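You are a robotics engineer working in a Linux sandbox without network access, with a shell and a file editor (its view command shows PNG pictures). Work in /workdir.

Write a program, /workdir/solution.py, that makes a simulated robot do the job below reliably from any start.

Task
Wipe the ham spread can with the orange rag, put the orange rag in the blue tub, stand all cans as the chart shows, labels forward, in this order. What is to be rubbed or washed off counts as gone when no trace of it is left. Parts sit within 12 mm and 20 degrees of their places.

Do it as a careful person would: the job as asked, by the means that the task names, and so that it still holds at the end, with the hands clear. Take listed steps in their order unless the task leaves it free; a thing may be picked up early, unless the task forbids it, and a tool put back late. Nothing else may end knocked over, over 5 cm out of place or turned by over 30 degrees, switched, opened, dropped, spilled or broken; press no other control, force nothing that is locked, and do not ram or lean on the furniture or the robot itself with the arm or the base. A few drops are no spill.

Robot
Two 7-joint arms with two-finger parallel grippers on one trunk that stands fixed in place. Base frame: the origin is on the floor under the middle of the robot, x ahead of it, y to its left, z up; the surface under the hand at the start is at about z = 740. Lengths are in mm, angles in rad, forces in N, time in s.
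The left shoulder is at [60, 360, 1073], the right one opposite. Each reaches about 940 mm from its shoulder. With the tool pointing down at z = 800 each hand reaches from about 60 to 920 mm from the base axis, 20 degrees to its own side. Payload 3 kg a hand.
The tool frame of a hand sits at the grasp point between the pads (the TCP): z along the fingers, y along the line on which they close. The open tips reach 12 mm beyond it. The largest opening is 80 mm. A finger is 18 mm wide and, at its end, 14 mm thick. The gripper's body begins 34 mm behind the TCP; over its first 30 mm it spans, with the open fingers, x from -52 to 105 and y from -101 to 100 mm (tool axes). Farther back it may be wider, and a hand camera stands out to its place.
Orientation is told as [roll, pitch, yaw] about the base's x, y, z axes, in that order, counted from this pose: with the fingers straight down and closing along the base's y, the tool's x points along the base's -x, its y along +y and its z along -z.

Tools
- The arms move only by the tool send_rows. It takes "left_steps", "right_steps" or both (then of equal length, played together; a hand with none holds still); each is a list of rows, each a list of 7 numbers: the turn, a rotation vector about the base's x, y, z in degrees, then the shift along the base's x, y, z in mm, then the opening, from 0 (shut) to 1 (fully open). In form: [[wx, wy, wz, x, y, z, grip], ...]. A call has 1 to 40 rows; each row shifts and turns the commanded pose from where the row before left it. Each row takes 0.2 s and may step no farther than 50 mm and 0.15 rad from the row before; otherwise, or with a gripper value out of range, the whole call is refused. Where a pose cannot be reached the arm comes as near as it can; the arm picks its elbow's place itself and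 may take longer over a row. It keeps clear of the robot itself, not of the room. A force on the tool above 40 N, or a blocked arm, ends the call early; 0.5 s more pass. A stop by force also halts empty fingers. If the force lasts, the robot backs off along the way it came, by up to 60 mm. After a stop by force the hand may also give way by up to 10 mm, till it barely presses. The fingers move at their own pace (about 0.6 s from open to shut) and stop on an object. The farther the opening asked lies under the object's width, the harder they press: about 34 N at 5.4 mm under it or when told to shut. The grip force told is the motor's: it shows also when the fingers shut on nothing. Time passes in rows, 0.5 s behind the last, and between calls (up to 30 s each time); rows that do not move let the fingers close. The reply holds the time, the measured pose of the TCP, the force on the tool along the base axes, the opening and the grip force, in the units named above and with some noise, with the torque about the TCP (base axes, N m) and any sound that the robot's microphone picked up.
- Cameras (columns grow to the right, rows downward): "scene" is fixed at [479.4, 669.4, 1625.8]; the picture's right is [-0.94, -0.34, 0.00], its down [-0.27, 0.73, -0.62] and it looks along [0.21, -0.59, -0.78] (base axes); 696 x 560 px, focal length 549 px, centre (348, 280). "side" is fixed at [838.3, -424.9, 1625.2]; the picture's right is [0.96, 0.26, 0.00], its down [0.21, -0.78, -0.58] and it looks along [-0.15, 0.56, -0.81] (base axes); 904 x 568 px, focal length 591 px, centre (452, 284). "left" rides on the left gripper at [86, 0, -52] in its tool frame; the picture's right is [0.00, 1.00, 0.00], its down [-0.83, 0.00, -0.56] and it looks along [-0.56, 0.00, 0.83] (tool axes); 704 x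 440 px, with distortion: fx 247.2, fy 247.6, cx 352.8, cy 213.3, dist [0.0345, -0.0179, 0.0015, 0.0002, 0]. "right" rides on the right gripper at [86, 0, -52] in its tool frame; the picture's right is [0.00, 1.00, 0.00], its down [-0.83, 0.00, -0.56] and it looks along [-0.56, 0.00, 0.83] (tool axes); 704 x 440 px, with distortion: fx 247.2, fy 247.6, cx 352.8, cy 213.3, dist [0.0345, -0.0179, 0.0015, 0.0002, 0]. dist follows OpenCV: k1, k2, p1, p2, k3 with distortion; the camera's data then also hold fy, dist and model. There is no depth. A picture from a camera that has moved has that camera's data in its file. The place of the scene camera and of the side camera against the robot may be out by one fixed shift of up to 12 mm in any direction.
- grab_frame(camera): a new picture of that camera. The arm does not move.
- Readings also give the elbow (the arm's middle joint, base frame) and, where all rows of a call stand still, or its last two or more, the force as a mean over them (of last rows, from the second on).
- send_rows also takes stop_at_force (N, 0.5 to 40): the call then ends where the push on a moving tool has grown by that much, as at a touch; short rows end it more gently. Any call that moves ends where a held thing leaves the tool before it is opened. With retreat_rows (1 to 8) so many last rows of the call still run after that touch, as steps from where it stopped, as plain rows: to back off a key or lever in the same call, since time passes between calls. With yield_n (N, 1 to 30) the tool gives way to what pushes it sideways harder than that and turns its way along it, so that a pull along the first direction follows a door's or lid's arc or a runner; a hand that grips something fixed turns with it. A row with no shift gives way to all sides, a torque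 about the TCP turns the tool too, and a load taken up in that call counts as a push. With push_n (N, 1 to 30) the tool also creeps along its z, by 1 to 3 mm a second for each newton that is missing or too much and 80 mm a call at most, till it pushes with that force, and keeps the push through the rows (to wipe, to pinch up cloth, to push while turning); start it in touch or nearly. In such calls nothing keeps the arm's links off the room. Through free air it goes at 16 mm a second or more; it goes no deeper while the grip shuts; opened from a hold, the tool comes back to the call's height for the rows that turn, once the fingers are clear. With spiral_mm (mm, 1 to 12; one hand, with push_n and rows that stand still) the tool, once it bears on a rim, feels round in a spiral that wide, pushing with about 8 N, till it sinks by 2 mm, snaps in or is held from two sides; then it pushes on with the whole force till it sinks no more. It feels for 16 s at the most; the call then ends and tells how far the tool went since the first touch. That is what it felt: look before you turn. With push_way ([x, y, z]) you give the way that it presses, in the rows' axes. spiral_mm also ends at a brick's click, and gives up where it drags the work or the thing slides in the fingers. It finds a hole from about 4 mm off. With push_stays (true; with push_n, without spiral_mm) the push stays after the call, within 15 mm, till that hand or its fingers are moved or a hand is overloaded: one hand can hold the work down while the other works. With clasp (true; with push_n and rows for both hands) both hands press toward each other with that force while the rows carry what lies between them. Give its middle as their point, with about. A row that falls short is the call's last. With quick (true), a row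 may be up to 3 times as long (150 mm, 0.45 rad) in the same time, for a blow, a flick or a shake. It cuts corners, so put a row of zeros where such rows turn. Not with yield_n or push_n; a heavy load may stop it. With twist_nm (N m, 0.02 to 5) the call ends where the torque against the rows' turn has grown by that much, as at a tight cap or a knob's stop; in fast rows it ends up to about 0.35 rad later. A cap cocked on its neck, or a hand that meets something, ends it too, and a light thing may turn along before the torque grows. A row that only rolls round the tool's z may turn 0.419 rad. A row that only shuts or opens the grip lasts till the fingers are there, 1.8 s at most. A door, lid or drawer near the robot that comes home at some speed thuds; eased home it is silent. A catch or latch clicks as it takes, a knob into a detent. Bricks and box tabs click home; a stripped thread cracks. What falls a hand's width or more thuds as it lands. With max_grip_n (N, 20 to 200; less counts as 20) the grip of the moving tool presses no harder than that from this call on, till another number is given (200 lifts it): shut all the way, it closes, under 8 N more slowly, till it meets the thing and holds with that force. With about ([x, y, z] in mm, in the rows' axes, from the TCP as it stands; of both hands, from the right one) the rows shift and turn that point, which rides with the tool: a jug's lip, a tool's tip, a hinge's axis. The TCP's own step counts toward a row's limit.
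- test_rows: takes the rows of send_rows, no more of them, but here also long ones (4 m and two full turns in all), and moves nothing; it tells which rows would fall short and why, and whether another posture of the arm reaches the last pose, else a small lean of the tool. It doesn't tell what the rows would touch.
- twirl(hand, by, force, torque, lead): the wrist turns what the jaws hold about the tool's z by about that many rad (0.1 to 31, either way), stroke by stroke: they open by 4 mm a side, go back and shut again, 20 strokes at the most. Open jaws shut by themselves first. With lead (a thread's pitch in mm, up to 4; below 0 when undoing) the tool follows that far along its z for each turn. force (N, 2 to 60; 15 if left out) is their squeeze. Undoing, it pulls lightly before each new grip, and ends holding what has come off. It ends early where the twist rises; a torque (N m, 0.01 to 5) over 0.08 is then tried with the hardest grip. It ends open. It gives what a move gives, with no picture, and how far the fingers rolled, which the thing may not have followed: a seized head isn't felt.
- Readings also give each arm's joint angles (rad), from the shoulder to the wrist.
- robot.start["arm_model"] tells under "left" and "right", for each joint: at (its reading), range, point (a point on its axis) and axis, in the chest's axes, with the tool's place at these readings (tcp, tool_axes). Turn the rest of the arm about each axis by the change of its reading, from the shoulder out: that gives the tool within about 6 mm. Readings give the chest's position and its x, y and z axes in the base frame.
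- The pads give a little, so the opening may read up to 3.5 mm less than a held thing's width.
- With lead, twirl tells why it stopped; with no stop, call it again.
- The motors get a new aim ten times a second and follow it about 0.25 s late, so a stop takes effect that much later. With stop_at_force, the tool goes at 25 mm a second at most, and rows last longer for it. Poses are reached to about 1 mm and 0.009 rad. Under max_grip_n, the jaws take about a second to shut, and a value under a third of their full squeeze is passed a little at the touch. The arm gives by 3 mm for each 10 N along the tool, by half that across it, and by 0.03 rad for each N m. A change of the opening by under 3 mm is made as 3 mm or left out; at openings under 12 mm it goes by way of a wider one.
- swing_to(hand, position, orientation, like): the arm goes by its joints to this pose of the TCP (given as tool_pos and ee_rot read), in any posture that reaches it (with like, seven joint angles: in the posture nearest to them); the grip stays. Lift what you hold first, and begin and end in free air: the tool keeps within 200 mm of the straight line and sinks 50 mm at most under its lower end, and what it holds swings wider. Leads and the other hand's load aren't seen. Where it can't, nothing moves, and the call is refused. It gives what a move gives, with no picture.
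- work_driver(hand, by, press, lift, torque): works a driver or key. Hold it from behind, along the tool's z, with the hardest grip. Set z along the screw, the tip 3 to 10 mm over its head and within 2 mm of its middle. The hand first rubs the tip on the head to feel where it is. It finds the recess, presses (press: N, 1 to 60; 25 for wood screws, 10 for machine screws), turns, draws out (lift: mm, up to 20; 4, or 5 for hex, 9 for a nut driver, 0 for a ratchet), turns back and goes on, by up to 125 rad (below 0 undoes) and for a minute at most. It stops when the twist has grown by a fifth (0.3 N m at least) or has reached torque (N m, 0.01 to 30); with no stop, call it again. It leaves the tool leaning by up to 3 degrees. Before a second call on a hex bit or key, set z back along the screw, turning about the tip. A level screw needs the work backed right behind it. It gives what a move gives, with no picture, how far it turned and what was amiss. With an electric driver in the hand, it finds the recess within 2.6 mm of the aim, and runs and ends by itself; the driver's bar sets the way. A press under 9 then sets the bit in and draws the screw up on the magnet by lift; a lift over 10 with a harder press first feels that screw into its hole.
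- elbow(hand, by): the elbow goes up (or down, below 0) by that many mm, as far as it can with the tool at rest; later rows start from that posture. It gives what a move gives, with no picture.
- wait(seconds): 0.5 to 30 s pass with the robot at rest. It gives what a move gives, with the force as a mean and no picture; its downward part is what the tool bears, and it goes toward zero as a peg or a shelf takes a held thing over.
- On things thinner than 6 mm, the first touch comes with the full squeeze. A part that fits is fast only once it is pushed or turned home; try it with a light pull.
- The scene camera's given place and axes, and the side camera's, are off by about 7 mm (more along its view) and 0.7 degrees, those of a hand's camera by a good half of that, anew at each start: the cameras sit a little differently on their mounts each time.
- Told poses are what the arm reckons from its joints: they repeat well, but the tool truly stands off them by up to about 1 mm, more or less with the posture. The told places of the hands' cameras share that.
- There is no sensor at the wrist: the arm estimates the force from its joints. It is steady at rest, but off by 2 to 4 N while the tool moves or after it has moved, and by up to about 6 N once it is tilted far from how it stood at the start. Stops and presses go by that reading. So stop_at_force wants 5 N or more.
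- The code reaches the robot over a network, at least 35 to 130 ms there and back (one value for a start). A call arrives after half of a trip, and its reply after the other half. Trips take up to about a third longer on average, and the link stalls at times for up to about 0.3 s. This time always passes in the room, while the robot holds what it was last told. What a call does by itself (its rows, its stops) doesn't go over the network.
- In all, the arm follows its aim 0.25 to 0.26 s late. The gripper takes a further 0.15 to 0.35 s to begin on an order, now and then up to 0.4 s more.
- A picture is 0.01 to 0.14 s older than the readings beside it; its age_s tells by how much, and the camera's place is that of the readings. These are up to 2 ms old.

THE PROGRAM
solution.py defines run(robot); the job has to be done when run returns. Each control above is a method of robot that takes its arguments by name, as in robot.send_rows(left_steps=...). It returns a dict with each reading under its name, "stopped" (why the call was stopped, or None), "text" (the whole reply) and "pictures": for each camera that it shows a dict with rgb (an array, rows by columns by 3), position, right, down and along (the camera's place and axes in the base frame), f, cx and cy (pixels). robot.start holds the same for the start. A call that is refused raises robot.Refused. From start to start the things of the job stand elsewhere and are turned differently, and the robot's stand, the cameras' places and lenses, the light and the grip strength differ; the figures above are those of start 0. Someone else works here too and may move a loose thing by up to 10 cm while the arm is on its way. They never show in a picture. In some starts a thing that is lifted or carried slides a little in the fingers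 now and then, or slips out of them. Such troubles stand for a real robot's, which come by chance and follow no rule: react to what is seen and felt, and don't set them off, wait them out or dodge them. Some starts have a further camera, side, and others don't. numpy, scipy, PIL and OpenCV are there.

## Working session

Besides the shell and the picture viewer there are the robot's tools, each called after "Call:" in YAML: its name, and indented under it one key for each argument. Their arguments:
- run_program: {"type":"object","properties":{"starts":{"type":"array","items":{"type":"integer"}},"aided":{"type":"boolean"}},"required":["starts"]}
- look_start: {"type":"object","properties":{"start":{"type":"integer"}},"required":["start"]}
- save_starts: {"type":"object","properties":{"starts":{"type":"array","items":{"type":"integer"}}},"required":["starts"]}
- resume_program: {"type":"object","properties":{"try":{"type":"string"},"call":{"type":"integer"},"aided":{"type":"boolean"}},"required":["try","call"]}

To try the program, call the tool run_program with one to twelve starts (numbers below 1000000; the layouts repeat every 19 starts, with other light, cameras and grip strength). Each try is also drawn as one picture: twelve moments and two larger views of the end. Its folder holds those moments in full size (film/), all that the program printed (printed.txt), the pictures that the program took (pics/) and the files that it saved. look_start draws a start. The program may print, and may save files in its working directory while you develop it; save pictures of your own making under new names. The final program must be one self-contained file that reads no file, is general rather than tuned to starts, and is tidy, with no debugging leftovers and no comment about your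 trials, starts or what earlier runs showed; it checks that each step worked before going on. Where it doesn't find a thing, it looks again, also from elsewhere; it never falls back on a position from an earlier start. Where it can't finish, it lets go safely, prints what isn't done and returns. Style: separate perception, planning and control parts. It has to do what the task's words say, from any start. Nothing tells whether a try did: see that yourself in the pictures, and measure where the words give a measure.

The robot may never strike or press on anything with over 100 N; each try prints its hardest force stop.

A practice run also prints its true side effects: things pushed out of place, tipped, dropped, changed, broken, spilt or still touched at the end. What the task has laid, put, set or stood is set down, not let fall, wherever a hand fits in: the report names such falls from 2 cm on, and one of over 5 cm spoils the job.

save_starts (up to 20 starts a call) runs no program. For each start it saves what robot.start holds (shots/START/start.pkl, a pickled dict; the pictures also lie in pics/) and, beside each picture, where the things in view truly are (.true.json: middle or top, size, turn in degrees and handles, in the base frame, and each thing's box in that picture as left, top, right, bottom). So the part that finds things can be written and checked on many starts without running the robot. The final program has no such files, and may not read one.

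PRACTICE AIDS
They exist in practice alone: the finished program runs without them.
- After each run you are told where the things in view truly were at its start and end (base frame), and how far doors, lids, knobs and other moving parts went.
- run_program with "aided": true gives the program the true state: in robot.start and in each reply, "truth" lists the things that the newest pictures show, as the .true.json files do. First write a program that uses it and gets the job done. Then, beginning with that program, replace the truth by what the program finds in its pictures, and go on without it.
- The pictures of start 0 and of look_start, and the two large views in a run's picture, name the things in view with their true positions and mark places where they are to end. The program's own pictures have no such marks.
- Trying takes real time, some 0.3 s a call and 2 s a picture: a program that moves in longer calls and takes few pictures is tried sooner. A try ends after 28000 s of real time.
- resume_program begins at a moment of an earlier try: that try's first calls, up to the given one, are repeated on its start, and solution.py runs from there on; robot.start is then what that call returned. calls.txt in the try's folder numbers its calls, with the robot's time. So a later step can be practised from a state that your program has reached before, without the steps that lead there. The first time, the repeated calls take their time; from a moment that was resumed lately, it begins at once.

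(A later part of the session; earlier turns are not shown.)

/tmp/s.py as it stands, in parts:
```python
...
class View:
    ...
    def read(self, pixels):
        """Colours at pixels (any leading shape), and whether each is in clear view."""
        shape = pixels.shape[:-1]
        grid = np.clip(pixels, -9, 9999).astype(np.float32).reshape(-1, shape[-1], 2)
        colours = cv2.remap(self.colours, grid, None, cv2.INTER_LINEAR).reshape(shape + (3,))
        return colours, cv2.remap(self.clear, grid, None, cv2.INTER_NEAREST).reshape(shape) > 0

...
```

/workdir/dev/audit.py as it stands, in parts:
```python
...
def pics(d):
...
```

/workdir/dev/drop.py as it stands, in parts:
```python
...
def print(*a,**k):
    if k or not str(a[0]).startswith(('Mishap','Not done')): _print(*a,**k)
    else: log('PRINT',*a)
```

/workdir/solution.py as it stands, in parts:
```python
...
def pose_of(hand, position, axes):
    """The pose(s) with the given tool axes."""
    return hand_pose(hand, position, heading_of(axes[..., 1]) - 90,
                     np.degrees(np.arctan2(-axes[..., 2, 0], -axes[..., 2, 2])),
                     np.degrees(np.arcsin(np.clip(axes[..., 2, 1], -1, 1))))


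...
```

View /workdir/dev/v.png

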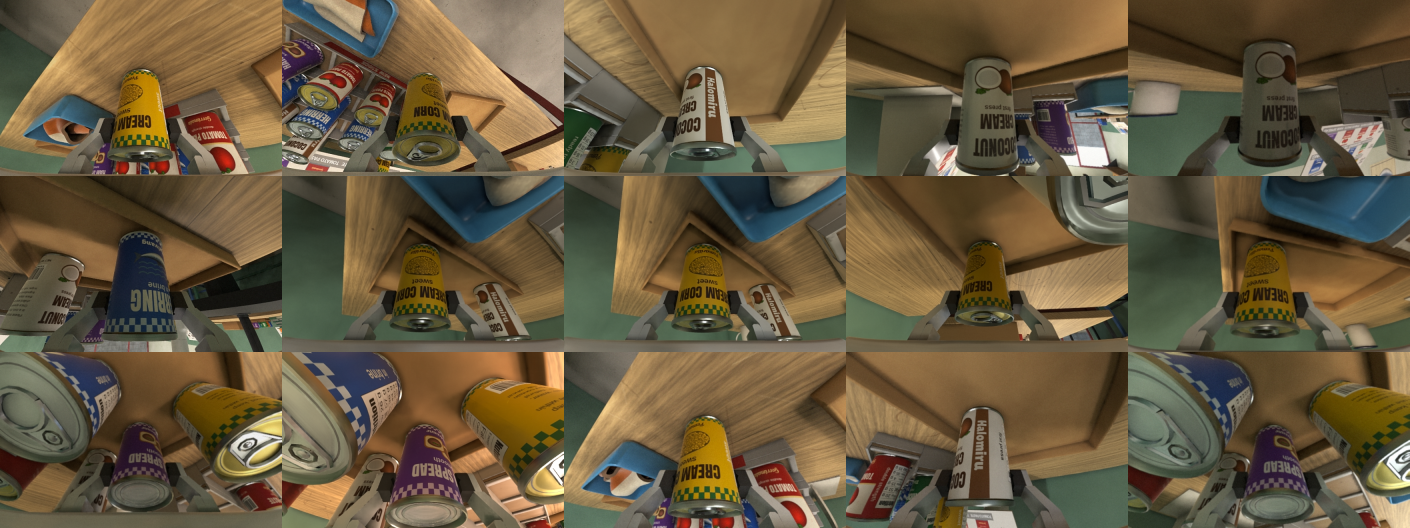

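```bash
cd /workdir && python3 - <<'E'
import glob,re,numpy as np,collections
S=collections.defaultdict(list); W=collections.defaultdict(list); per=collections.defaultdict(list)
for d in sorted(glob.glob('runs/015_*')):
    for blk in open(d+'/log.txt').read().split('MOVE ')[1:]:
        kind=' '.join(blk.split()[1:3]); f=re.findall(r'fit_held moved \[([^\]]*)\]',blk)
        if len(f)>=2 and 'MISHAP' not in blk:
            v=np.linalg.norm(np.array(f[1].split(),float)); S[kind].append(v); per[d[-3:]].append(round(v))
        m=re.search(r"stop_at_force': 12.0} \S+ \[[^\]]*\] F \[([^\]]*)\]",blk)
        if m: W[kind].append(float(m.group(1).split(',')[2]))
for k in S: print(k,len(S[k]),'slide pct 50/80/95/100',np.percentile(S[k],[50,80,95,100]).round(1),'Fz',np.median(W[k]).round(1))
for k,v in per.items(): print(k,v)
E
grep -B6 -A3 "left the tool" runs/015_start200/log.txt | cut -c1-210 | head -14; grep -B3 -A3 "MISHAP.*left the tool" runs/015_start206/log.txt | cut -c1-170
```

```text
tomato paste 39 slide pct 50/80/95/100 [0.8 1.4 2.  2.1] Fz -1.2
ham spread 12 slide pct 50/80/95/100 [0.8 1.1 1.3 1.4] Fz -1.6
chicken loaf 12 slide pct 50/80/95/100 [1.  1.4 1.6 1.6] Fz -0.6
herring can 39 slide pct 50/80/95/100 [1.  1.5 1.9 3.4] Fz -1.1
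cream corn 29 slide pct 50/80/95/100 [1.  1.5 2.  3.5] Fz -1.0
coconut cream 28 slide pct 50/80/95/100 [0.9 1.3 1.5 1.7] Fz -1.0
200 [1, 0, 0, 1, 1, 0, 0, 1, 1, 0, 0, 1, 0, 1, 0, 1]
201 [1, 1, 1, 1, 2, 1, 1, 3, 1, 2, 1, 2, 1]
202 [1, 1, 1, 2, 1, 1, 1, 2, 1, 1, 1, 3]
203 [0, 1, 0, 0, 1, 0, 0, 0, 1, 1, 0, 0]
204 [1, 1, 2, 1, 1, 1, 1, 1, 1, 1, 2, 2, 2, 1, 1, 1]
205 [2, 1, 1, 1, 1, 2, 2, 2, 1, 1, 2, 1, 2]
206 [1, 1, 1, 2, 2, 2, 2, 1, 2, 2, 2, 2, 1]
207 [0, 1, 1, 1, 1, 1, 1, 1, 1, 1, 1, 1]
208 [1, 0, 1, 1, 1, 1, 1, 1, 0, 1, 1, 1, 0, 0]
209 [0, 1, 0, 0, 2, 1, 1, 1, 1, 0, 1, 0, 0]
210 [0, 1, 0, 0, 0, 0, 1, 0, 0, 0, 1, 1, 0]
211 [1, 1, 0, 0, 0, 0, 1, 1, 0, 1, 1, 0]
  pic 77 left look_at 496.1
  find_again cream corn can [601.1 110.5 784. ] moved [ 0.6 -0.5  0. ] m 0.70 
  send left 10 {'stop_at_force': 9.0} 500.0 [601.5, 111.0, 807.9] F [0.8, -1.2, 0.0] gap 67.3 None
  send left 1 {} 501.6 [601.4, 110.7, 808.1] F [1.3, -1.9, 0.3] gap 53.5 None
  pic 78 left look_at_held 501.6
  fit_held moved [-0.2  0.   0. ] spin 0.1 m 0.62 
  send left 18 {} 503.5 [600.3, 110.7, 941.2] F [1.0, -0.3, 0.1] gap 0.0 stopped in row 6 (left hand): the held thing left the tool; the commanded pose is now the measured one
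MISHAP stopped in row 6 (left hand): the held thing left the tool; the commanded pose is now the measured one
  send left 1 {} 504.2 [600.4, 110.6, 941.3] F [1.1, 1.0, 0.1] gap 0.0 None
  send left 1 {} 505.6 [600.4, 110.6, 941.3] F [1.1, 0.9, 0.1] gap 66.7 None
  pic 79 left survey 508.5
  pic 73 left look_at_held 474.4
  fit_held moved [-1.1  0.   0.2] spin -0.0 m 0.93 
  send left 20 {} 476.1 [743.0, 415.5, 913.5] F [0.4, -1.0, 1.4] gap 0.0 stopped in row 5 (left hand): the held thing left the tool; the commanded pose is now the measure
MISHAP stopped in row 5 (left hand): the held thing left the tool; the commanded pose is now the measured one
  send left 1 {} 476.8 [743.1, 415.5, 913.5] F [0.7, -1.1, -0.5] gap 0.0 None
  send left 1 {} 478.2 [743.1, 415.5, 913.4] F [0.6, -1.1, -0.4] gap 67.0 None
  pic 74 left survey 481.1
--
  pic 103 right look_at_held 618.5
  fit_held moved [ 1.6  0.  -1.2] spin -1.8 m 0.81 
  send right 15 {} 620.5 [833.6, -116.9, 927.5] F [-2.4, 1.9, -1.8] gap 0.0 stopped in row 5 (right hand): the held thing left the tool; the commanded pose is now the mea
MISHAP stopped in row 5 (right hand): the held thing left the tool; the commanded pose is now the measured one
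  send right 1 {} 621.2 [833.6, -116.8, 927.5] F [-2.3, 2.0, -1.6] gap 0.0 None
  send right 1 {} 622.6 [833.6, -116.8, 927.5] F [-2.3, 2.0, -1.7] gap 67.0 None
  pic 104 right survey 626.5
```

Call:
run_program:
  starts: [224,225,226,227,228,229,230,231,232,233,234,235]

```text
start 224: the program ran to its end; ended at 631 s after 337 calls; force stops 0; side effects: none; picture: runs/017_start224/film.png
truly, at the start (base frame, mm): ham spread can middle [726.0, -246.0, 788.0], turned -83.0 degrees; orange rag middle [599.0, 91.0, 751.0], its own corners [[603.0, 194.0, 749.0], [667.0, 107.0, 743.0], [583.0, 3.0, 774.0], [661.0, 56.0, 754.0]], 52% lying open; rag tub top [609.0, -74.0, 744.0], turned -87.0 degrees; cream corn can middle [833.0, 387.0, 788.0], turned 13.0 degrees; tomato paste can middle [751.0, 397.0, 788.0], turned -167.0 degrees; herring can middle [669.0, 407.0, 788.0], turned -62.0 degrees; herring can middle [823.0, 304.0, 788.0], turned -142.0 degrees; coconut cream can middle [741.0, 314.0, 788.0], turned -82.0 degrees; chicken loaf can middle [658.0, 324.0, 788.0], turned -117.0 degrees; coconut cream can middle [808.0, -257.0, 788.0], turned -88.0 degrees; cream corn can middle [643.0, -235.0, 788.0], turned -158.0 degrees; tomato paste can middle [796.0, -340.0, 788.0], turned 52.0 degrees; herring can middle [714.0, -329.0, 788.0], turned -18.0 degrees; tomato paste can middle [632.0, -318.0, 788.0], turned -133.0 degrees; right delivery tray middle [720.0, -287.0, 751.0], turned -98.0 degrees; blue tub middle [609.0, -74.0, 760.0], turned -87.0 degrees
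truly, at the end (base frame, mm): ham spread can middle [725.0, -97.0, 806.0], turned -88.0 degrees; orange rag middle [612.0, -73.0, 760.0], its own corners [[588.0, -43.0, 747.0], [604.0, -14.0, 765.0], [648.0, -47.0, 753.0], [644.0, -20.0, 761.0]], 30% lying open; rag tub top [609.0, -74.0, 744.0], turned -87.0 degrees; cream corn can middle [843.0, 148.0, 850.0], turned -87.0 degrees; tomato paste can middle [716.0, 141.0, 806.0], turned -87.0 degrees; herring can middle [782.0, 66.0, 828.0], turned -87.0 degrees; herring can middle [786.0, -14.0, 828.0], turned -87.0 degrees; coconut cream can middle [851.0, -11.0, 850.0], turned -88.0 degrees; chicken loaf can middle [779.0, 145.0, 828.0], turned -87.0 degrees; coconut cream can middle [853.0, -91.0, 850.0], turned -88.0 degrees; cream corn can middle [847.0, 68.0, 850.0], turned -86.0 degrees; tomato paste can middle [719.0, 62.0, 806.0], turned -87.0 degrees; herring can middle [790.0, -94.0, 828.0], turned -88.0 degrees; tomato paste can middle [723.0, -18.0, 806.0], turned -87.0 degrees; right delivery tray middle [720.0, -287.0, 751.0], turned -98.0 degrees; left delivery tray middle [746.0, 356.0, 751.0], turned -97.0 degrees

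start 225: the program ran to its end; ended at 640 s after 337 calls; force stops 0; side effects: none; picture: runs/017_start225/film.png
truly, at the start (base frame, mm): ham spread can middle [759.0, -156.0, 788.0], turned -47.0 degrees; orange rag middle [581.0, 175.0, 750.0], its own corners [[571.0, 278.0, 749.0], [646.0, 200.0, 743.0], [573.0, 82.0, 769.0], [647.0, 149.0, 753.0]], 52% lying open; rag tub top [623.0, 13.0, 744.0], turned -78.0 degrees; cream corn can middle [813.0, 511.0, 788.0], turned 29.0 degrees; tomato paste can middle [731.0, 499.0, 788.0], turned -151.0 degrees; herring can middle [648.0, 486.0, 788.0], turned -46.0 degrees; herring can middle [825.0, 428.0, 788.0], turned -126.0 degrees; coconut cream can middle [743.0, 416.0, 788.0], turned -66.0 degrees; chicken loaf can middle [661.0, 403.0, 788.0], turned -101.0 degrees; coconut cream can middle [832.0, -117.0, 788.0], turned -52.0 degrees; cream corn can middle [686.0, -195.0, 788.0], turned -122.0 degrees; tomato paste can middle [872.0, -191.0, 788.0], turned 88.0 degrees; herring can middle [799.0, -230.0, 788.0], turned 18.0 degrees; tomato paste can middle [726.0, -269.0, 788.0], turned -97.0 degrees; left delivery tray middle [737.0, 457.0, 751.0], turned -81.0 degrees; right delivery tray middle [779.0, -193.0, 751.0], turned -62.0 degrees
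truly, at the end (base frame, mm): ham spread can middle [730.0, 6.0, 806.0], turned -80.0 degrees; orange rag middle [626.0, 7.0, 759.0], its own corners [[616.0, 24.0, 747.0], [603.0, 72.0, 747.0], [628.0, -38.0, 751.0], [643.0, 72.0, 750.0]], 34% lying open; rag tub top [623.0, 13.0, 744.0], turned -78.0 degrees; cream corn can middle [816.0, 262.0, 850.0], turned -80.0 degrees; tomato paste can middle [689.0, 240.0, 806.0], turned -80.0 degrees; herring can middle [765.0, 174.0, 828.0], turned -79.0 degrees; herring can middle [780.0, 96.0, 828.0], turned -80.0 degrees; coconut cream can middle [843.0, 106.0, 850.0], turned -81.0 degrees; chicken loaf can middle [753.0, 252.0, 828.0], turned -80.0 degrees; coconut cream can middle [857.0, 28.0, 850.0], turned -80.0 degrees; cream corn can middle [828.0, 184.0, 850.0], turned -80.0 degrees; tomato paste can middle [703.0, 163.0, 806.0], turned -80.0 degrees; herring can middle [793.0, 19.0, 828.0], turned -81.0 degrees; tomato paste can middle [717.0, 84.0, 806.0], turned -79.0 degrees; left delivery tray middle [737.0, 457.0, 751.0], turned -81.0 degrees

start 226: the program ran to its end; ended at 596 s after 322 calls; force stops 0; side effects: none; picture: runs/017_start226/film.png
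truly, at the start (base frame, mm): ham spread can middle [752.0, -208.0, 788.0], turned -100.0 degrees; orange rag middle [599.0, 132.0, 751.0], its own corners [[598.0, 235.0, 749.0], [665.0, 150.0, 743.0], [590.0, 49.0, 780.0], [662.0, 99.0, 755.0]], 51% lying open; rag tub top [615.0, -27.0, 744.0], turned -85.0 degrees; cream corn can middle [873.0, 380.0, 788.0], turned 8.0 degrees; tomato paste can middle [791.0, 398.0, 788.0], turned -172.0 degrees; herring can middle [710.0, 415.0, 788.0], turned -67.0 degrees; herring can middle [855.0, 298.0, 788.0], turned -147.0 degrees; coconut cream can middle [774.0, 316.0, 788.0], turned -87.0 degrees; chicken loaf can middle [692.0, 333.0, 788.0], turned -122.0 degrees; coconut cream can middle [827.0, -243.0, 788.0], turned -105.0 degrees; cream corn can middle [676.0, -174.0, 788.0], turned -175.0 degrees; tomato paste can middle [792.0, -319.0, 788.0], turned 35.0 degrees; herring can middle [717.0, -285.0, 788.0], turned -35.0 degrees; tomato paste can middle [641.0, -250.0, 788.0], turned -150.0 degrees; blue tub middle [615.0, -27.0, 760.0], turned -85.0 degrees
truly, at the end (base frame, mm): ham spread can middle [731.0, -50.0, 806.0], turned -85.0 degrees; orange rag middle [613.0, -35.0, 761.0], its own corners [[591.0, -6.0, 746.0], [617.0, 34.0, 753.0], [582.0, -84.0, 750.0], [654.0, 20.0, 747.0]], 35% lying open; rag tub top [613.0, -27.0, 744.0], turned -85.0 degrees; cream corn can middle [846.0, 119.0, 850.0], turned -85.0 degrees; tomato paste can middle [711.0, 187.0, 806.0], turned -85.0 degrees; herring can middle [781.0, 114.0, 828.0], turned -84.0 degrees; herring can middle [788.0, 34.0, 828.0], turned -85.0 degrees; coconut cream can middle [852.0, 39.0, 850.0], turned -85.0 degrees; chicken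 loaf can middle [775.0, 191.0, 828.0], turned -85.0 degrees; coconut cream can middle [859.0, -39.0, 850.0], turned -85.0 degrees; cream corn can middle [839.0, 197.0, 850.0], turned -85.0 degrees; tomato paste can middle [719.0, 108.0, 806.0], turned -85.0 degrees; herring can middle [795.0, -45.0, 828.0], turned -86.0 degrees; tomato paste can middle [725.0, 29.0, 806.0], turned -85.0 degrees

start 227: the program ran to its end; ended at 645 s after 350 calls; force stops 0; side effects: none; picture: runs/017_start227/film.png
truly, at the start (base frame, mm): ham spread can middle [692.0, -255.0, 788.0], turned -83.0 degrees; orange rag middle [611.0, 62.0, 751.0], its own corners [[619.0, 164.0, 749.0], [679.0, 74.0, 743.0], [594.0, -19.0, 780.0], [670.0, 23.0, 755.0]], 51% lying open; rag tub top [613.0, -97.0, 744.0], turned -90.0 degrees; cream corn can middle [778.0, 348.0, 788.0], turned 22.0 degrees; tomato paste can middle [695.0, 345.0, 788.0], turned -158.0 degrees; herring can middle [612.0, 342.0, 788.0], turned -53.0 degrees; herring can middle [780.0, 264.0, 788.0], turned -133.0 degrees; coconut cream can middle [697.0, 261.0, 788.0], turned -73.0 degrees; chicken loaf can middle [614.0, 258.0, 788.0], turned -108.0 degrees; coconut cream can middle [774.0, -266.0, 788.0], turned -88.0 degrees; cream corn can middle [610.0, -244.0, 788.0], turned -158.0 degrees; tomato paste can middle [763.0, -350.0, 788.0], turned 52.0 degrees; herring can middle [680.0, -338.0, 788.0], turned -18.0 degrees; tomato paste can middle [598.0, -327.0, 788.0], turned -133.0 degrees; left delivery tray middle [696.0, 303.0, 751.0], turned -88.0 degrees; blue tub middle [613.0, -97.0, 760.0], turned -90.0 degrees
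truly, at the end (base frame, mm): ham spread can middle [727.0, -132.0, 806.0], turned -92.0 degrees; orange rag middle [610.0, -105.0, 760.0], its own corners [[567.0, -46.0, 762.0], [616.0, -42.0, 747.0], [603.0, -157.0, 747.0], [655.0, -90.0, 747.0]], 34% lying open; rag tub top [611.0, -97.0, 744.0], turned -90.0 degrees; cream corn can middle [857.0, 28.0, 850.0], turned -90.0 degrees; tomato paste can middle [729.0, 107.0, 806.0], turned -90.0 degrees; herring can middle [794.0, 27.0, 828.0], turned -92.0 degrees; herring can middle [792.0, -52.0, 828.0], turned -91.0 degrees; coconut cream can middle [856.0, -53.0, 850.0], turned -89.0 degrees; chicken loaf can middle [793.0, 106.0, 828.0], turned -91.0 degrees; coconut cream can middle [857.0, -132.0, 850.0], turned -90.0 degrees; cream corn can middle [856.0, 106.0, 850.0], turned -89.0 degrees; tomato paste can middle [728.0, -53.0, 806.0], turned -90.0 degrees; herring can middle [792.0, -132.0, 828.0], turned -91.0 degrees; tomato paste can middle [729.0, 27.0, 806.0], turned -90.0 degrees; right delivery tray middle [686.0, -297.0, 751.0], turned -98.0 degrees; left delivery tray middle [696.0, 303.0, 751.0], turned -88.0 degrees

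start 228: the program ran to its end; ended at 805 s after 431 calls; force stops 0; side effects: none; picture: runs/017_start228/film.png
truly, at the start (base frame, mm): ham spread can middle [747.0, -111.0, 788.0], turned -66.0 degrees; orange rag middle [578.0, 182.0, 750.0], its own corners [[566.0, 286.0, 749.0], [642.0, 209.0, 743.0], [561.0, 75.0, 750.0], [645.0, 158.0, 752.0]], 54% lying open; rag tub top [614.0, 9.0, 744.0], turned -75.0 degrees; cream corn can middle [824.0, 480.0, 788.0], turned 26.0 degrees; tomato paste can middle [742.0, 471.0, 788.0], turned -154.0 degrees; herring can middle [659.0, 462.0, 788.0], turned -49.0 degrees; herring can middle [833.0, 397.0, 788.0], turned -129.0 degrees; coconut cream can middle [751.0, 388.0, 788.0], turned -69.0 degrees; chicken loaf can middle [668.0, 379.0, 788.0], turned -104.0 degrees; coconut cream can middle [829.0, -99.0, 788.0], turned -71.0 degrees; cream corn can middle [665.0, -124.0, 788.0], turned -141.0 degrees; tomato paste can middle [842.0, -182.0, 788.0], turned 69.0 degrees; herring can middle [760.0, -195.0, 788.0], turned -1.0 degrees; tomato paste can middle [678.0, -207.0, 788.0], turned -116.0 degrees; right delivery tray middle [753.0, -153.0, 751.0], turned -81.0 degrees; blue tub middle [614.0, 9.0, 760.0], turned -75.0 degrees
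truly, at the end (base frame, mm): ham spread can middle [729.0, 16.0, 806.0], turned -80.0 degrees; orange rag middle [615.0, 3.0, 759.0], its own corners [[555.0, 46.0, 750.0], [627.0, 64.0, 752.0], [632.0, -3.0, 749.0], [634.0, 53.0, 747.0]], 33% lying open; rag tub top [611.0, 8.0, 744.0], turned -74.0 degrees; cream corn can middle [825.0, 195.0, 850.0], turned -80.0 degrees; tomato paste can middle [685.0, 249.0, 806.0], turned -79.0 degrees; herring can middle [763.0, 186.0, 828.0], turned -79.0 degrees; herring can middle [778.0, 106.0, 828.0], turned -80.0 degrees; coconut cream can middle [840.0, 118.0, 850.0], turned -80.0 degrees; chicken loaf can middle [748.0, 262.0, 828.0], turned -79.0 degrees; coconut cream can middle [856.0, 40.0, 850.0], turned -80.0 degrees; cream corn can middle [811.0, 274.0, 850.0], turned -79.0 degrees; tomato paste can middle [700.0, 172.0, 806.0], turned -79.0 degrees; herring can middle [792.0, 27.0, 828.0], turned -81.0 degrees; tomato paste can middle [715.0, 93.0, 806.0], turned -79.0 degrees; left delivery tray middle [746.0, 429.0, 751.0], turned -84.0 degrees
Mishap: stopped in row 6 (left hand): the held thing left the tool; the commanded pose is now the measured one
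Mishap: stopped in row 5 (left hand): the held thing left the tool; the commanded pose is now the measured one

start 229: the program ran to its end; ended at 712 s after 379 calls; force stops 0; side effects: none; picture: runs/017_start229/film.png
truly, at the start (base frame, mm): ham spread can middle [814.0, -143.0, 788.0], turned -97.0 degrees; orange rag middle [597.0, 179.0, 751.0], its own corners [[586.0, 281.0, 749.0], [661.0, 203.0, 743.0], [595.0, 96.0, 780.0], [662.0, 152.0, 755.0]], 51% lying open; rag tub top [627.0, 23.0, 744.0], turned -80.0 degrees; cream corn can middle [719.0, 462.0, 788.0], turned 18.0 degrees; tomato paste can middle [636.0, 465.0, 788.0], turned -162.0 degrees; herring can middle [553.0, 468.0, 788.0], turned -57.0 degrees; herring can middle [716.0, 378.0, 788.0], turned -137.0 degrees; coconut cream can middle [633.0, 381.0, 788.0], turned -77.0 degrees; chicken loaf can middle [550.0, 384.0, 788.0], turned -112.0 degrees; coconut cream can middle [891.0, -173.0, 788.0], turned -102.0 degrees; cream corn can middle [737.0, -112.0, 788.0], turned -172.0 degrees; tomato paste can middle [860.0, -251.0, 788.0], turned 38.0 degrees; herring can middle [783.0, -221.0, 788.0], turned -32.0 degrees; tomato paste can middle [706.0, -190.0, 788.0], turned -147.0 degrees; blue tub middle [627.0, 23.0, 760.0], turned -80.0 degrees; right delivery tray middle [798.0, -182.0, 751.0], turned -112.0 degrees
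truly, at the end (base frame, mm): ham spread can middle [745.0, 10.0, 806.0], turned -80.0 degrees; orange rag middle [625.0, 18.0, 762.0], its own corners [[622.0, 31.0, 747.0], [604.0, 80.0, 751.0], [635.0, -9.0, 750.0], [637.0, 83.0, 753.0]], 31% lying open; rag tub top [625.0, 22.0, 744.0], turned -80.0 degrees; cream corn can middle [831.0, 267.0, 850.0], turned -81.0 degrees; tomato paste can middle [704.0, 245.0, 806.0], turned -79.0 degrees; herring can middle [781.0, 178.0, 828.0], turned -80.0 degrees; herring can middle [795.0, 100.0, 828.0], turned -79.0 degrees; coconut cream can middle [858.0, 111.0, 850.0], turned -80.0 degrees; chicken loaf can middle [767.0, 257.0, 828.0], turned -82.0 degrees; coconut cream can middle [872.0, 32.0, 850.0], turned -80.0 degrees; cream corn can middle [844.0, 188.0, 850.0], turned -79.0 degrees; tomato paste can middle [718.0, 167.0, 806.0], turned -80.0 degrees; herring can middle [809.0, 22.0, 828.0], turned -80.0 degrees; tomato paste can middle [732.0, 88.0, 806.0], turned -80.0 degrees; left delivery tray middle [635.0, 423.0, 751.0], turned -92.0 degrees
Mishap: stopped in row 5 (left hand): the held thing left the tool; the commanded pose is now the measured one

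start 230: the program ran to its end; ended at 619 s after 322 calls; force stops 0; side effects: none; picture: runs/017_start230/film.png
truly, at the start (base frame, mm): ham spread can middle [726.0, -190.0, 788.0], turned -68.0 degrees; orange rag middle [593.0, 110.0, 751.0], its own corners [[595.0, 213.0, 749.0], [660.0, 127.0, 743.0], [580.0, 26.0, 778.0], [655.0, 76.0, 754.0]], 51% lying open; rag tub top [596.0, -52.0, 744.0], turned -88.0 degrees; cream corn can middle [822.0, 404.0, 788.0], turned 11.0 degrees; tomato paste can middle [740.0, 417.0, 788.0], turned -169.0 degrees; herring can middle [658.0, 429.0, 788.0], turned -64.0 degrees; herring can middle [810.0, 321.0, 788.0], turned -144.0 degrees; coconut cream can middle [727.0, 333.0, 788.0], turned -84.0 degrees; chicken loaf can middle [645.0, 346.0, 788.0], turned -119.0 degrees; coconut cream can middle [808.0, -179.0, 788.0], turned -73.0 degrees; cream corn can middle [643.0, -200.0, 788.0], turned -143.0 degrees; tomato paste can middle [819.0, -262.0, 788.0], turned 67.0 degrees; herring can middle [736.0, -273.0, 788.0], turned -3.0 degrees; tomato paste can middle [654.0, -284.0, 788.0], turned -118.0 degrees; right delivery tray middle [731.0, -231.0, 751.0], turned -83.0 degrees; blue tub middle [596.0, -52.0, 760.0], turned -88.0 degrees
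truly, at the end (base frame, mm): ham spread can middle [721.0, -78.0, 806.0], turned -87.0 degrees; orange rag middle [596.0, -63.0, 761.0], its own corners [[553.0, -75.0, 765.0], [627.0, -15.0, 747.0], [641.0, -77.0, 756.0], [632.0, -1.0, 752.0]], 33% lying open; rag tub top [596.0, -52.0, 744.0], turned -88.0 degrees; cream corn can middle [841.0, 87.0, 850.0], turned -86.0 degrees; tomato paste can middle [709.0, 160.0, 806.0], turned -87.0 degrees; herring can middle [777.0, 85.0, 828.0], turned -86.0 degrees; herring can middle [780.0, 6.0, 828.0], turned -87.0 degrees; coconut cream can middle [844.0, 8.0, 850.0], turned -87.0 degrees; chicken loaf can middle [772.0, 163.0, 828.0], turned -87.0 degrees; coconut cream can middle [847.0, -72.0, 850.0], turned -88.0 degrees; cream corn can middle [836.0, 166.0, 850.0], turned -86.0 degrees; tomato paste can middle [714.0, 81.0, 806.0], turned -87.0 degrees; herring can middle [785.0, -74.0, 828.0], turned -87.0 degrees; tomato paste can middle [717.0, 1.0, 806.0], turned -87.0 degrees; left delivery tray middle [734.0, 375.0, 751.0], turned -99.0 degrees

start 231: the program ran to its end; ended at 681 s after 367 calls; force stops 0; side effects: none; picture: runs/017_start231/film.png
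truly, at the start (base frame, mm): ham spread can middle [778.0, -328.0, 788.0], turned -56.0 degrees; orange rag middle [616.0, 46.0, 750.0], its own corners [[631.0, 149.0, 749.0], [685.0, 56.0, 743.0], [574.0, -51.0, 754.0], [675.0, 6.0, 752.0]], 54% lying open; rag tub top [603.0, -128.0, 744.0], turned -90.0 degrees; cream corn can middle [849.0, 305.0, 788.0], turned 20.0 degrees; tomato paste can middle [766.0, 305.0, 788.0], turned -160.0 degrees; herring can middle [683.0, 305.0, 788.0], turned -55.0 degrees; herring can middle [849.0, 221.0, 788.0], turned -135.0 degrees; coconut cream can middle [766.0, 221.0, 788.0], turned -75.0 degrees; chicken loaf can middle [683.0, 221.0, 788.0], turned -110.0 degrees; coconut cream can middle [856.0, -301.0, 788.0], turned -61.0 degrees; cream corn can middle [700.0, -356.0, 788.0], turned -131.0 degrees; tomato paste can middle [884.0, -380.0, 788.0], turned 79.0 degrees; herring can middle [806.0, -407.0, 788.0], turned 9.0 degrees; tomato paste can middle [727.0, -435.0, 788.0], turned -106.0 degrees; blue tub middle [603.0, -128.0, 760.0], turned -90.0 degrees
truly, at the end (base frame, mm): ham spread can middle [721.0, -152.0, 806.0], turned -94.0 degrees; orange rag middle [604.0, -129.0, 762.0], its own corners [[580.0, -109.0, 747.0], [588.0, -71.0, 772.0], [629.0, -103.0, 748.0], [631.0, -70.0, 768.0]], 30% lying open; rag tub top [603.0, -128.0, 744.0], turned -90.0 degrees; cream corn can middle [865.0, 79.0, 850.0], turned -92.0 degrees; tomato paste can middle [737.0, 86.0, 806.0], turned -93.0 degrees; herring can middle [795.0, 3.0, 828.0], turned -94.0 degrees; herring can middle [791.0, -77.0, 828.0], turned -94.0 degrees; coconut cream can middle [854.0, -83.0, 850.0], turned -94.0 degrees; chicken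 loaf can middle [801.0, 83.0, 828.0], turned -94.0 degrees; coconut cream can middle [848.0, -160.0, 850.0], turned -94.0 degrees; cream corn can middle [860.0, -2.0, 850.0], turned -94.0 degrees; tomato paste can middle [731.0, 9.0, 806.0], turned -93.0 degrees; herring can middle [785.0, -156.0, 828.0], turned -95.0 degrees; tomato paste can middle [727.0, -74.0, 806.0], turned -93.0 degrees

start 232: the program ran to its end; ended at 637 s after 336 calls; force stops 0; side effects: none; picture: runs/017_start232/film.png
truly, at the start (base frame, mm): ham spread can middle [779.0, -247.0, 788.0], turned -102.0 degrees; orange rag middle [617.0, 94.0, 751.0], its own corners [[618.0, 197.0, 749.0], [684.0, 111.0, 743.0], [606.0, 12.0, 780.0], [679.0, 60.0, 755.0]], 51% lying open; rag tub top [630.0, -64.0, 744.0], turned -86.0 degrees; cream corn can middle [864.0, 358.0, 788.0], turned 21.0 degrees; tomato paste can middle [781.0, 356.0, 788.0], turned -159.0 degrees; herring can middle [698.0, 354.0, 788.0], turned -54.0 degrees; herring can middle [866.0, 274.0, 788.0], turned -134.0 degrees; coconut cream can middle [783.0, 272.0, 788.0], turned -74.0 degrees; chicken loaf can middle [700.0, 270.0, 788.0], turned -109.0 degrees; coconut cream can middle [853.0, -284.0, 788.0], turned -107.0 degrees; cream corn can middle [705.0, -210.0, 788.0], turned -177.0 degrees; tomato paste can middle [816.0, -359.0, 788.0], turned 33.0 degrees; herring can middle [741.0, -322.0, 788.0], turned -37.0 degrees; tomato paste can middle [667.0, -285.0, 788.0], turned -152.0 degrees; right delivery tray middle [760.0, -284.0, 751.0], turned -117.0 degrees; blue tub middle [630.0, -64.0, 760.0], turned -86.0 degrees
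truly, at the end (base frame, mm): ham spread can middle [747.0, -91.0, 806.0], turned -86.0 degrees; orange rag middle [634.0, -77.0, 760.0], its own corners [[583.0, -27.0, 749.0], [640.0, -99.0, 747.0], [673.0, -73.0, 749.0], [660.0, -16.0, 747.0]], 37% lying open; rag tub top [630.0, -64.0, 744.0], turned -86.0 degrees; cream corn can middle [861.0, 154.0, 850.0], turned -86.0 degrees; tomato paste can middle [732.0, 147.0, 806.0], turned -86.0 degrees; herring can middle [801.0, 72.0, 828.0], turned -86.0 degrees; herring can middle [806.0, -7.0, 828.0], turned -86.0 degrees; coconut cream can middle [870.0, -4.0, 850.0], turned -86.0 degrees; chicken loaf can middle [796.0, 150.0, 828.0], turned -86.0 degrees; coconut cream can middle [875.0, -83.0, 850.0], turned -86.0 degrees; cream corn can middle [864.0, 76.0, 850.0], turned -86.0 degrees; tomato paste can middle [737.0, 68.0, 806.0], turned -84.0 degrees; herring can middle [811.0, -87.0, 828.0], turned -86.0 degrees; tomato paste can middle [742.0, -12.0, 806.0], turned -86.0 degrees

start 233: the program ran to its end; ended at 1485 s after 649 calls; force stops 0; side effects: tomato paste can on the floor; picture: runs/017_start233/film.png
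truly, at the start (base frame, mm): ham spread can middle [732.0, -69.0, 788.0], turned -68.0 degrees; orange rag middle [571.0, 214.0, 751.0], its own corners [[556.0, 316.0, 749.0], [635.0, 241.0, 743.0], [573.0, 132.0, 780.0], [638.0, 190.0, 755.0]], 51% lying open; rag tub top [609.0, 60.0, 744.0], turned -78.0 degrees; cream corn can middle [653.0, 523.0, 788.0], turned 41.0 degrees; tomato paste can middle [575.0, 494.0, 788.0], turned -139.0 degrees; herring can middle [497.0, 465.0, 788.0], turned -34.0 degrees; herring can middle [682.0, 445.0, 788.0], turned -114.0 degrees; coconut cream can middle [605.0, 415.0, 788.0], turned -54.0 degrees; chicken loaf can middle [527.0, 386.0, 788.0], turned -89.0 degrees; coconut cream can middle [814.0, -59.0, 788.0], turned -73.0 degrees; cream corn can middle [650.0, -79.0, 788.0], turned -143.0 degrees; tomato paste can middle [825.0, -143.0, 788.0], turned 67.0 degrees; herring can middle [742.0, -153.0, 788.0], turned -3.0 degrees; tomato paste can middle [660.0, -163.0, 788.0], turned -118.0 degrees; right delivery tray middle [737.0, -111.0, 751.0], turned -83.0 degrees; blue tub middle [609.0, 60.0, 760.0], turned -78.0 degrees
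truly, at the end (base frame, mm): ham spread can middle [727.0, 53.0, 806.0], turned -78.0 degrees; orange rag middle [605.0, 54.0, 759.0], its own corners [[554.0, 105.0, 747.0], [623.0, 118.0, 751.0], [607.0, 39.0, 747.0], [630.0, 97.0, 746.0]], 36% lying open; rag tub top [603.0, 59.0, 744.0], turned -77.0 degrees; cream corn can middle [818.0, 235.0, 850.0], turned -78.0 degrees; tomato paste can middle [674.0, 285.0, 806.0], turned -78.0 degrees; herring can middle [756.0, 221.0, 828.0], turned -78.0 degrees; herring can middle [772.0, 144.0, 828.0], turned -78.0 degrees; coconut cream can middle [835.0, 158.0, 850.0], turned -78.0 degrees; chicken loaf can middle [737.0, 299.0, 828.0], turned -79.0 degrees; coconut cream can middle [851.0, 81.0, 850.0], turned -78.0 degrees; cream corn can middle [800.0, 312.0, 850.0], turned -77.0 degrees; tomato paste can middle [309.0, 287.0, 44.0], turned 109.0 degrees; herring can middle [790.0, 67.0, 828.0], turned -78.0 degrees; tomato paste can middle [710.0, 130.0, 806.0], turned -77.0 degrees; left delivery tray middle [590.0, 455.0, 751.0], turned -69.0 degrees
Mishap: stopped in row 11 (left hand): the held thing left the tool; the commanded pose is now the measured one
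Mishap: stopped in row 5 (left hand): the held thing left the tool; the commanded pose is now the measured one
Not done: standing the tomato paste can on step 1, place 2

start 234: the program ran to its end; ended at 605 s after 320 calls; force stops 0; side effects: none; picture: runs/017_start234/film.png
truly, at the start (base frame, mm): ham spread can middle [723.0, -220.0, 788.0], turned -74.0 degrees; orange rag middle [601.0, 117.0, 749.0], its own corners [[601.0, 222.0, 749.0], [668.0, 137.0, 743.0], [572.0, 11.0, 746.0], [665.0, 86.0, 751.0]], 54% lying open; rag tub top [609.0, -77.0, 744.0], turned -95.0 degrees; cream corn can middle [826.0, 461.0, 788.0], turned 40.0 degrees; tomato paste can middle [748.0, 432.0, 788.0], turned -140.0 degrees; herring can middle [670.0, 403.0, 788.0], turned -35.0 degrees; herring can middle [855.0, 382.0, 788.0], turned -115.0 degrees; coconut cream can middle [777.0, 353.0, 788.0], turned -55.0 degrees; chicken loaf can middle [699.0, 324.0, 788.0], turned -90.0 degrees; coconut cream can middle [806.0, -218.0, 788.0], turned -79.0 degrees; cream corn can middle [640.0, -222.0, 788.0], turned -149.0 degrees; tomato paste can middle [808.0, -302.0, 788.0], turned 61.0 degrees; herring can middle [725.0, -304.0, 788.0], turned -9.0 degrees; tomato paste can middle [642.0, -306.0, 788.0], turned -124.0 degrees; blue tub middle [609.0, -77.0, 760.0], turned -95.0 degrees; right delivery tray middle [724.0, -262.0, 751.0], turned -89.0 degrees
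truly, at the end (base frame, mm): ham spread can middle [733.0, -63.0, 806.0], turned -86.0 degrees; orange rag middle [605.0, -84.0, 761.0], its own corners [[565.0, -90.0, 768.0], [593.0, -33.0, 747.0], [653.0, -68.0, 760.0], [632.0, -18.0, 748.0]], 33% lying open; rag tub top [609.0, -77.0, 744.0], turned -95.0 degrees; cream corn can middle [849.0, 103.0, 850.0], turned -85.0 degrees; tomato paste can middle [716.0, 173.0, 806.0], turned -85.0 degrees; herring can middle [785.0, 99.0, 828.0], turned -84.0 degrees; herring can middle [791.0, 19.0, 828.0], turned -86.0 degrees; coconut cream can middle [855.0, 24.0, 850.0], turned -86.0 degrees; chicken loaf can middle [779.0, 178.0, 828.0], turned -86.0 degrees; coconut cream can middle [861.0, -55.0, 850.0], turned -86.0 degrees; cream corn can middle [844.0, 182.0, 850.0], turned -85.0 degrees; tomato paste can middle [722.0, 95.0, 806.0], turned -84.0 degrees; herring can middle [797.0, -59.0, 828.0], turned -86.0 degrees; tomato paste can middle [727.0, 14.0, 806.0], turned -85.0 degrees; left delivery tray middle [763.0, 393.0, 751.0], turned -70.0 degrees; right delivery tray middle [724.0, -262.0, 751.0], turned -89.0 degrees

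start 235: the program ran to its end; ended at 758 s after 395 calls; force stops 0; side effects: none; picture: runs/017_start235/film.png
truly, at the start (base frame, mm): ham spread can middle [712.0, -258.0, 788.0], turned -72.0 degrees; orange rag middle [617.0, 83.0, 749.0], its own corners [[622.0, 187.0, 749.0], [685.0, 99.0, 743.0], [583.0, -22.0, 746.0], [679.0, 48.0, 751.0]], 54% lying open; rag tub top [624.0, -109.0, 744.0], turned -95.0 degrees; cream corn can middle [807.0, 388.0, 788.0], turned 35.0 degrees; tomato paste can middle [727.0, 366.0, 788.0], turned -145.0 degrees; herring can middle [647.0, 345.0, 788.0], turned -40.0 degrees; herring can middle [829.0, 306.0, 788.0], turned -120.0 degrees; coconut cream can middle [748.0, 285.0, 788.0], turned -60.0 degrees; chicken loaf can middle [668.0, 264.0, 788.0], turned -95.0 degrees; coconut cream can middle [794.0, -253.0, 788.0], turned -77.0 degrees; cream corn can middle [629.0, -263.0, 788.0], turned -147.0 degrees; tomato paste can middle [799.0, -337.0, 788.0], turned 63.0 degrees; herring can middle [717.0, -342.0, 788.0], turned -7.0 degrees; tomato paste can middle [634.0, -347.0, 788.0], turned -122.0 degrees; blue tub middle [624.0, -109.0, 760.0], turned -95.0 degrees; right delivery tray middle [714.0, -300.0, 751.0], turned -87.0 degrees
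truly, at the end (base frame, mm): ham spread can middle [740.0, -105.0, 806.0], turned -88.0 degrees; orange rag middle [628.0, -110.0, 762.0], its own corners [[617.0, -96.0, 747.0], [637.0, -54.0, 749.0], [653.0, -84.0, 749.0], [657.0, -48.0, 769.0]], 30% lying open; rag tub top [625.0, -109.0, 744.0], turned -95.0 degrees; cream corn can middle [862.0, 56.0, 850.0], turned -88.0 degrees; tomato paste can middle [733.0, 132.0, 806.0], turned -88.0 degrees; herring can middle [800.0, 54.0, 828.0], turned -89.0 degrees; herring can middle [802.0, -23.0, 828.0], turned -89.0 degrees; coconut cream can middle [866.0, -23.0, 850.0], turned -88.0 degrees; chicken loaf can middle [798.0, 134.0, 828.0], turned -88.0 degrees; coconut cream can middle [868.0, -101.0, 850.0], turned -88.0 degrees; cream corn can middle [862.0, 139.0, 850.0], turned -88.0 degrees; tomato paste can middle [736.0, 54.0, 806.0], turned -88.0 degrees; herring can middle [803.0, -104.0, 828.0], turned -88.0 degrees; tomato paste can middle [739.0, -26.0, 806.0], turned -89.0 degrees; right delivery tray middle [714.0, -300.0, 751.0], turned -87.0 degrees; left delivery tray middle [738.0, 326.0, 751.0], turned -75.0 degrees
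Mishap: stopped in row 6 (right hand): the held thing left the tool; the commanded pose is now the measured one
```

View /workdir/runs/017_start233/film.png

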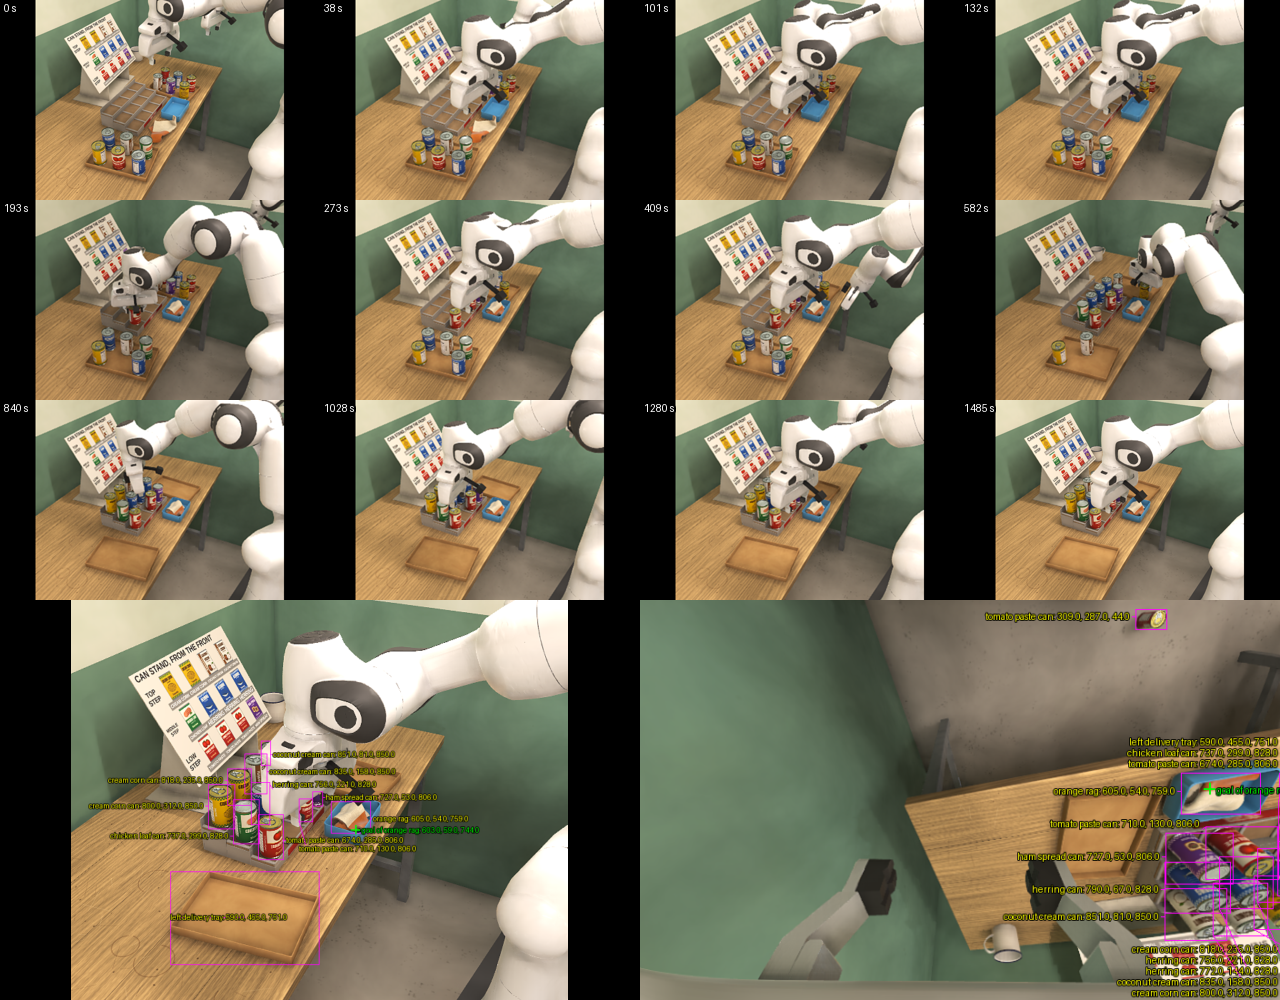

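```bash
cd /workdir && export OMP_NUM_THREADS=1 && cp solution.py dev/solution_017.py && cat > /tmp/x.py <<'E'
exec(open('/workdir/dev/audit.py').read().split("if __name__")[0])
P=pics('/workdir/runs/017_start233')
for p in P[20:48]:
    q=pose_of(p['cam'],p['tcp'],p['R']); print(p['file'][-13:],p['call'],p['t'],p['tcp'].round(),f'yaw {q.yaw:.0f} tilt {q.tilt:.0f}')
E
python3 /tmp/x.py; python3 dev/audit.py 224:726:-246:609:-74 225:759:-156:623:13 226:752:-208:613:-27 227:692:-255:611:-97 228:747:-111:611:8 229:814:-143:625:22 230:726:-190:596:-52 231:778:-328:603:-128 232:779:-247:630:-64 233:732:-69:603:59 234:723:-220:609:-77 235:712:-258:625:-109
```

```text
085_right.png 66 162.4 [521.  45. 931.] yaw 190 tilt -20
087_right.png 68 168.1 [724. -74. 888.] yaw 20 tilt -10
/092_left.png 72 177.9 [576. 494. 874.] yaw -105 tilt 0
/097_left.png 76 183.4 [576. 493. 814.] yaw -105 tilt -0
/099_left.png 78 187.7 [676. 284. 934.] yaw -44 tilt -0
/103_left.png 81 193.3 [677. 286. 855.] yaw -43 tilt -0
/108_left.png 86 200.0 [676. 285. 893.] yaw -43 tilt -0
113_right.png 90 208.6 [733. -71. 874.] yaw 60 tilt -0
117_right.png 94 214.1 [732. -71. 812.] yaw 60 tilt -0
120_right.png 96 217.4 [726.  51. 932.] yaw 50 tilt -0
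123_right.png 99 222.8 [727.  50. 854.] yaw 49 tilt 0
129_right.png 104 229.0 [726.  50. 892.] yaw 49 tilt -0
/133_left.png 108 239.2 [ 660. -164.  875.] yaw -120 tilt 0
/138_left.png 112 244.7 [ 661. -164.  813.] yaw -120 tilt 0
/140_left.png 114 249.0 [711. 131. 934.] yaw -79 tilt 0
/143_left.png 117 254.5 [711. 131. 854.] yaw -79 tilt 1
/149_left.png 122 261.2 [711. 130. 893.] yaw -79 tilt 0
154_right.png 126 272.6 [ 825. -144.  873.] yaw 135 tilt 0
158_right.png 130 278.1 [ 825. -144.  812.] yaw 135 tilt 0
160_right.png 132 283.8 [578. 221. 911.] yaw 56 tilt -0
164_right.png 135 289.7 [578. 221. 832.] yaw 56 tilt -0
169_right.png 140 295.9 [579. 223. 870.] yaw 56 tilt -1
/175_left.png 145 305.9 [580. 223. 871.] yaw -25 tilt -0
/179_left.png 149 311.4 [578. 223. 809.] yaw -25 tilt 0
/184_left.png 154 320.2 [ 529.  413. 1011.] yaw 19 tilt -0
/187_left.png 156 322.6 [611. 502. 980.] yaw -28 tilt 15
/189_left.png 158 325.4 [ 704.  494. 1001.] yaw -85 tilt 0
/191_left.png 160 328.7 [ 651.  341. 1001.] yaw -163 tilt -15
```

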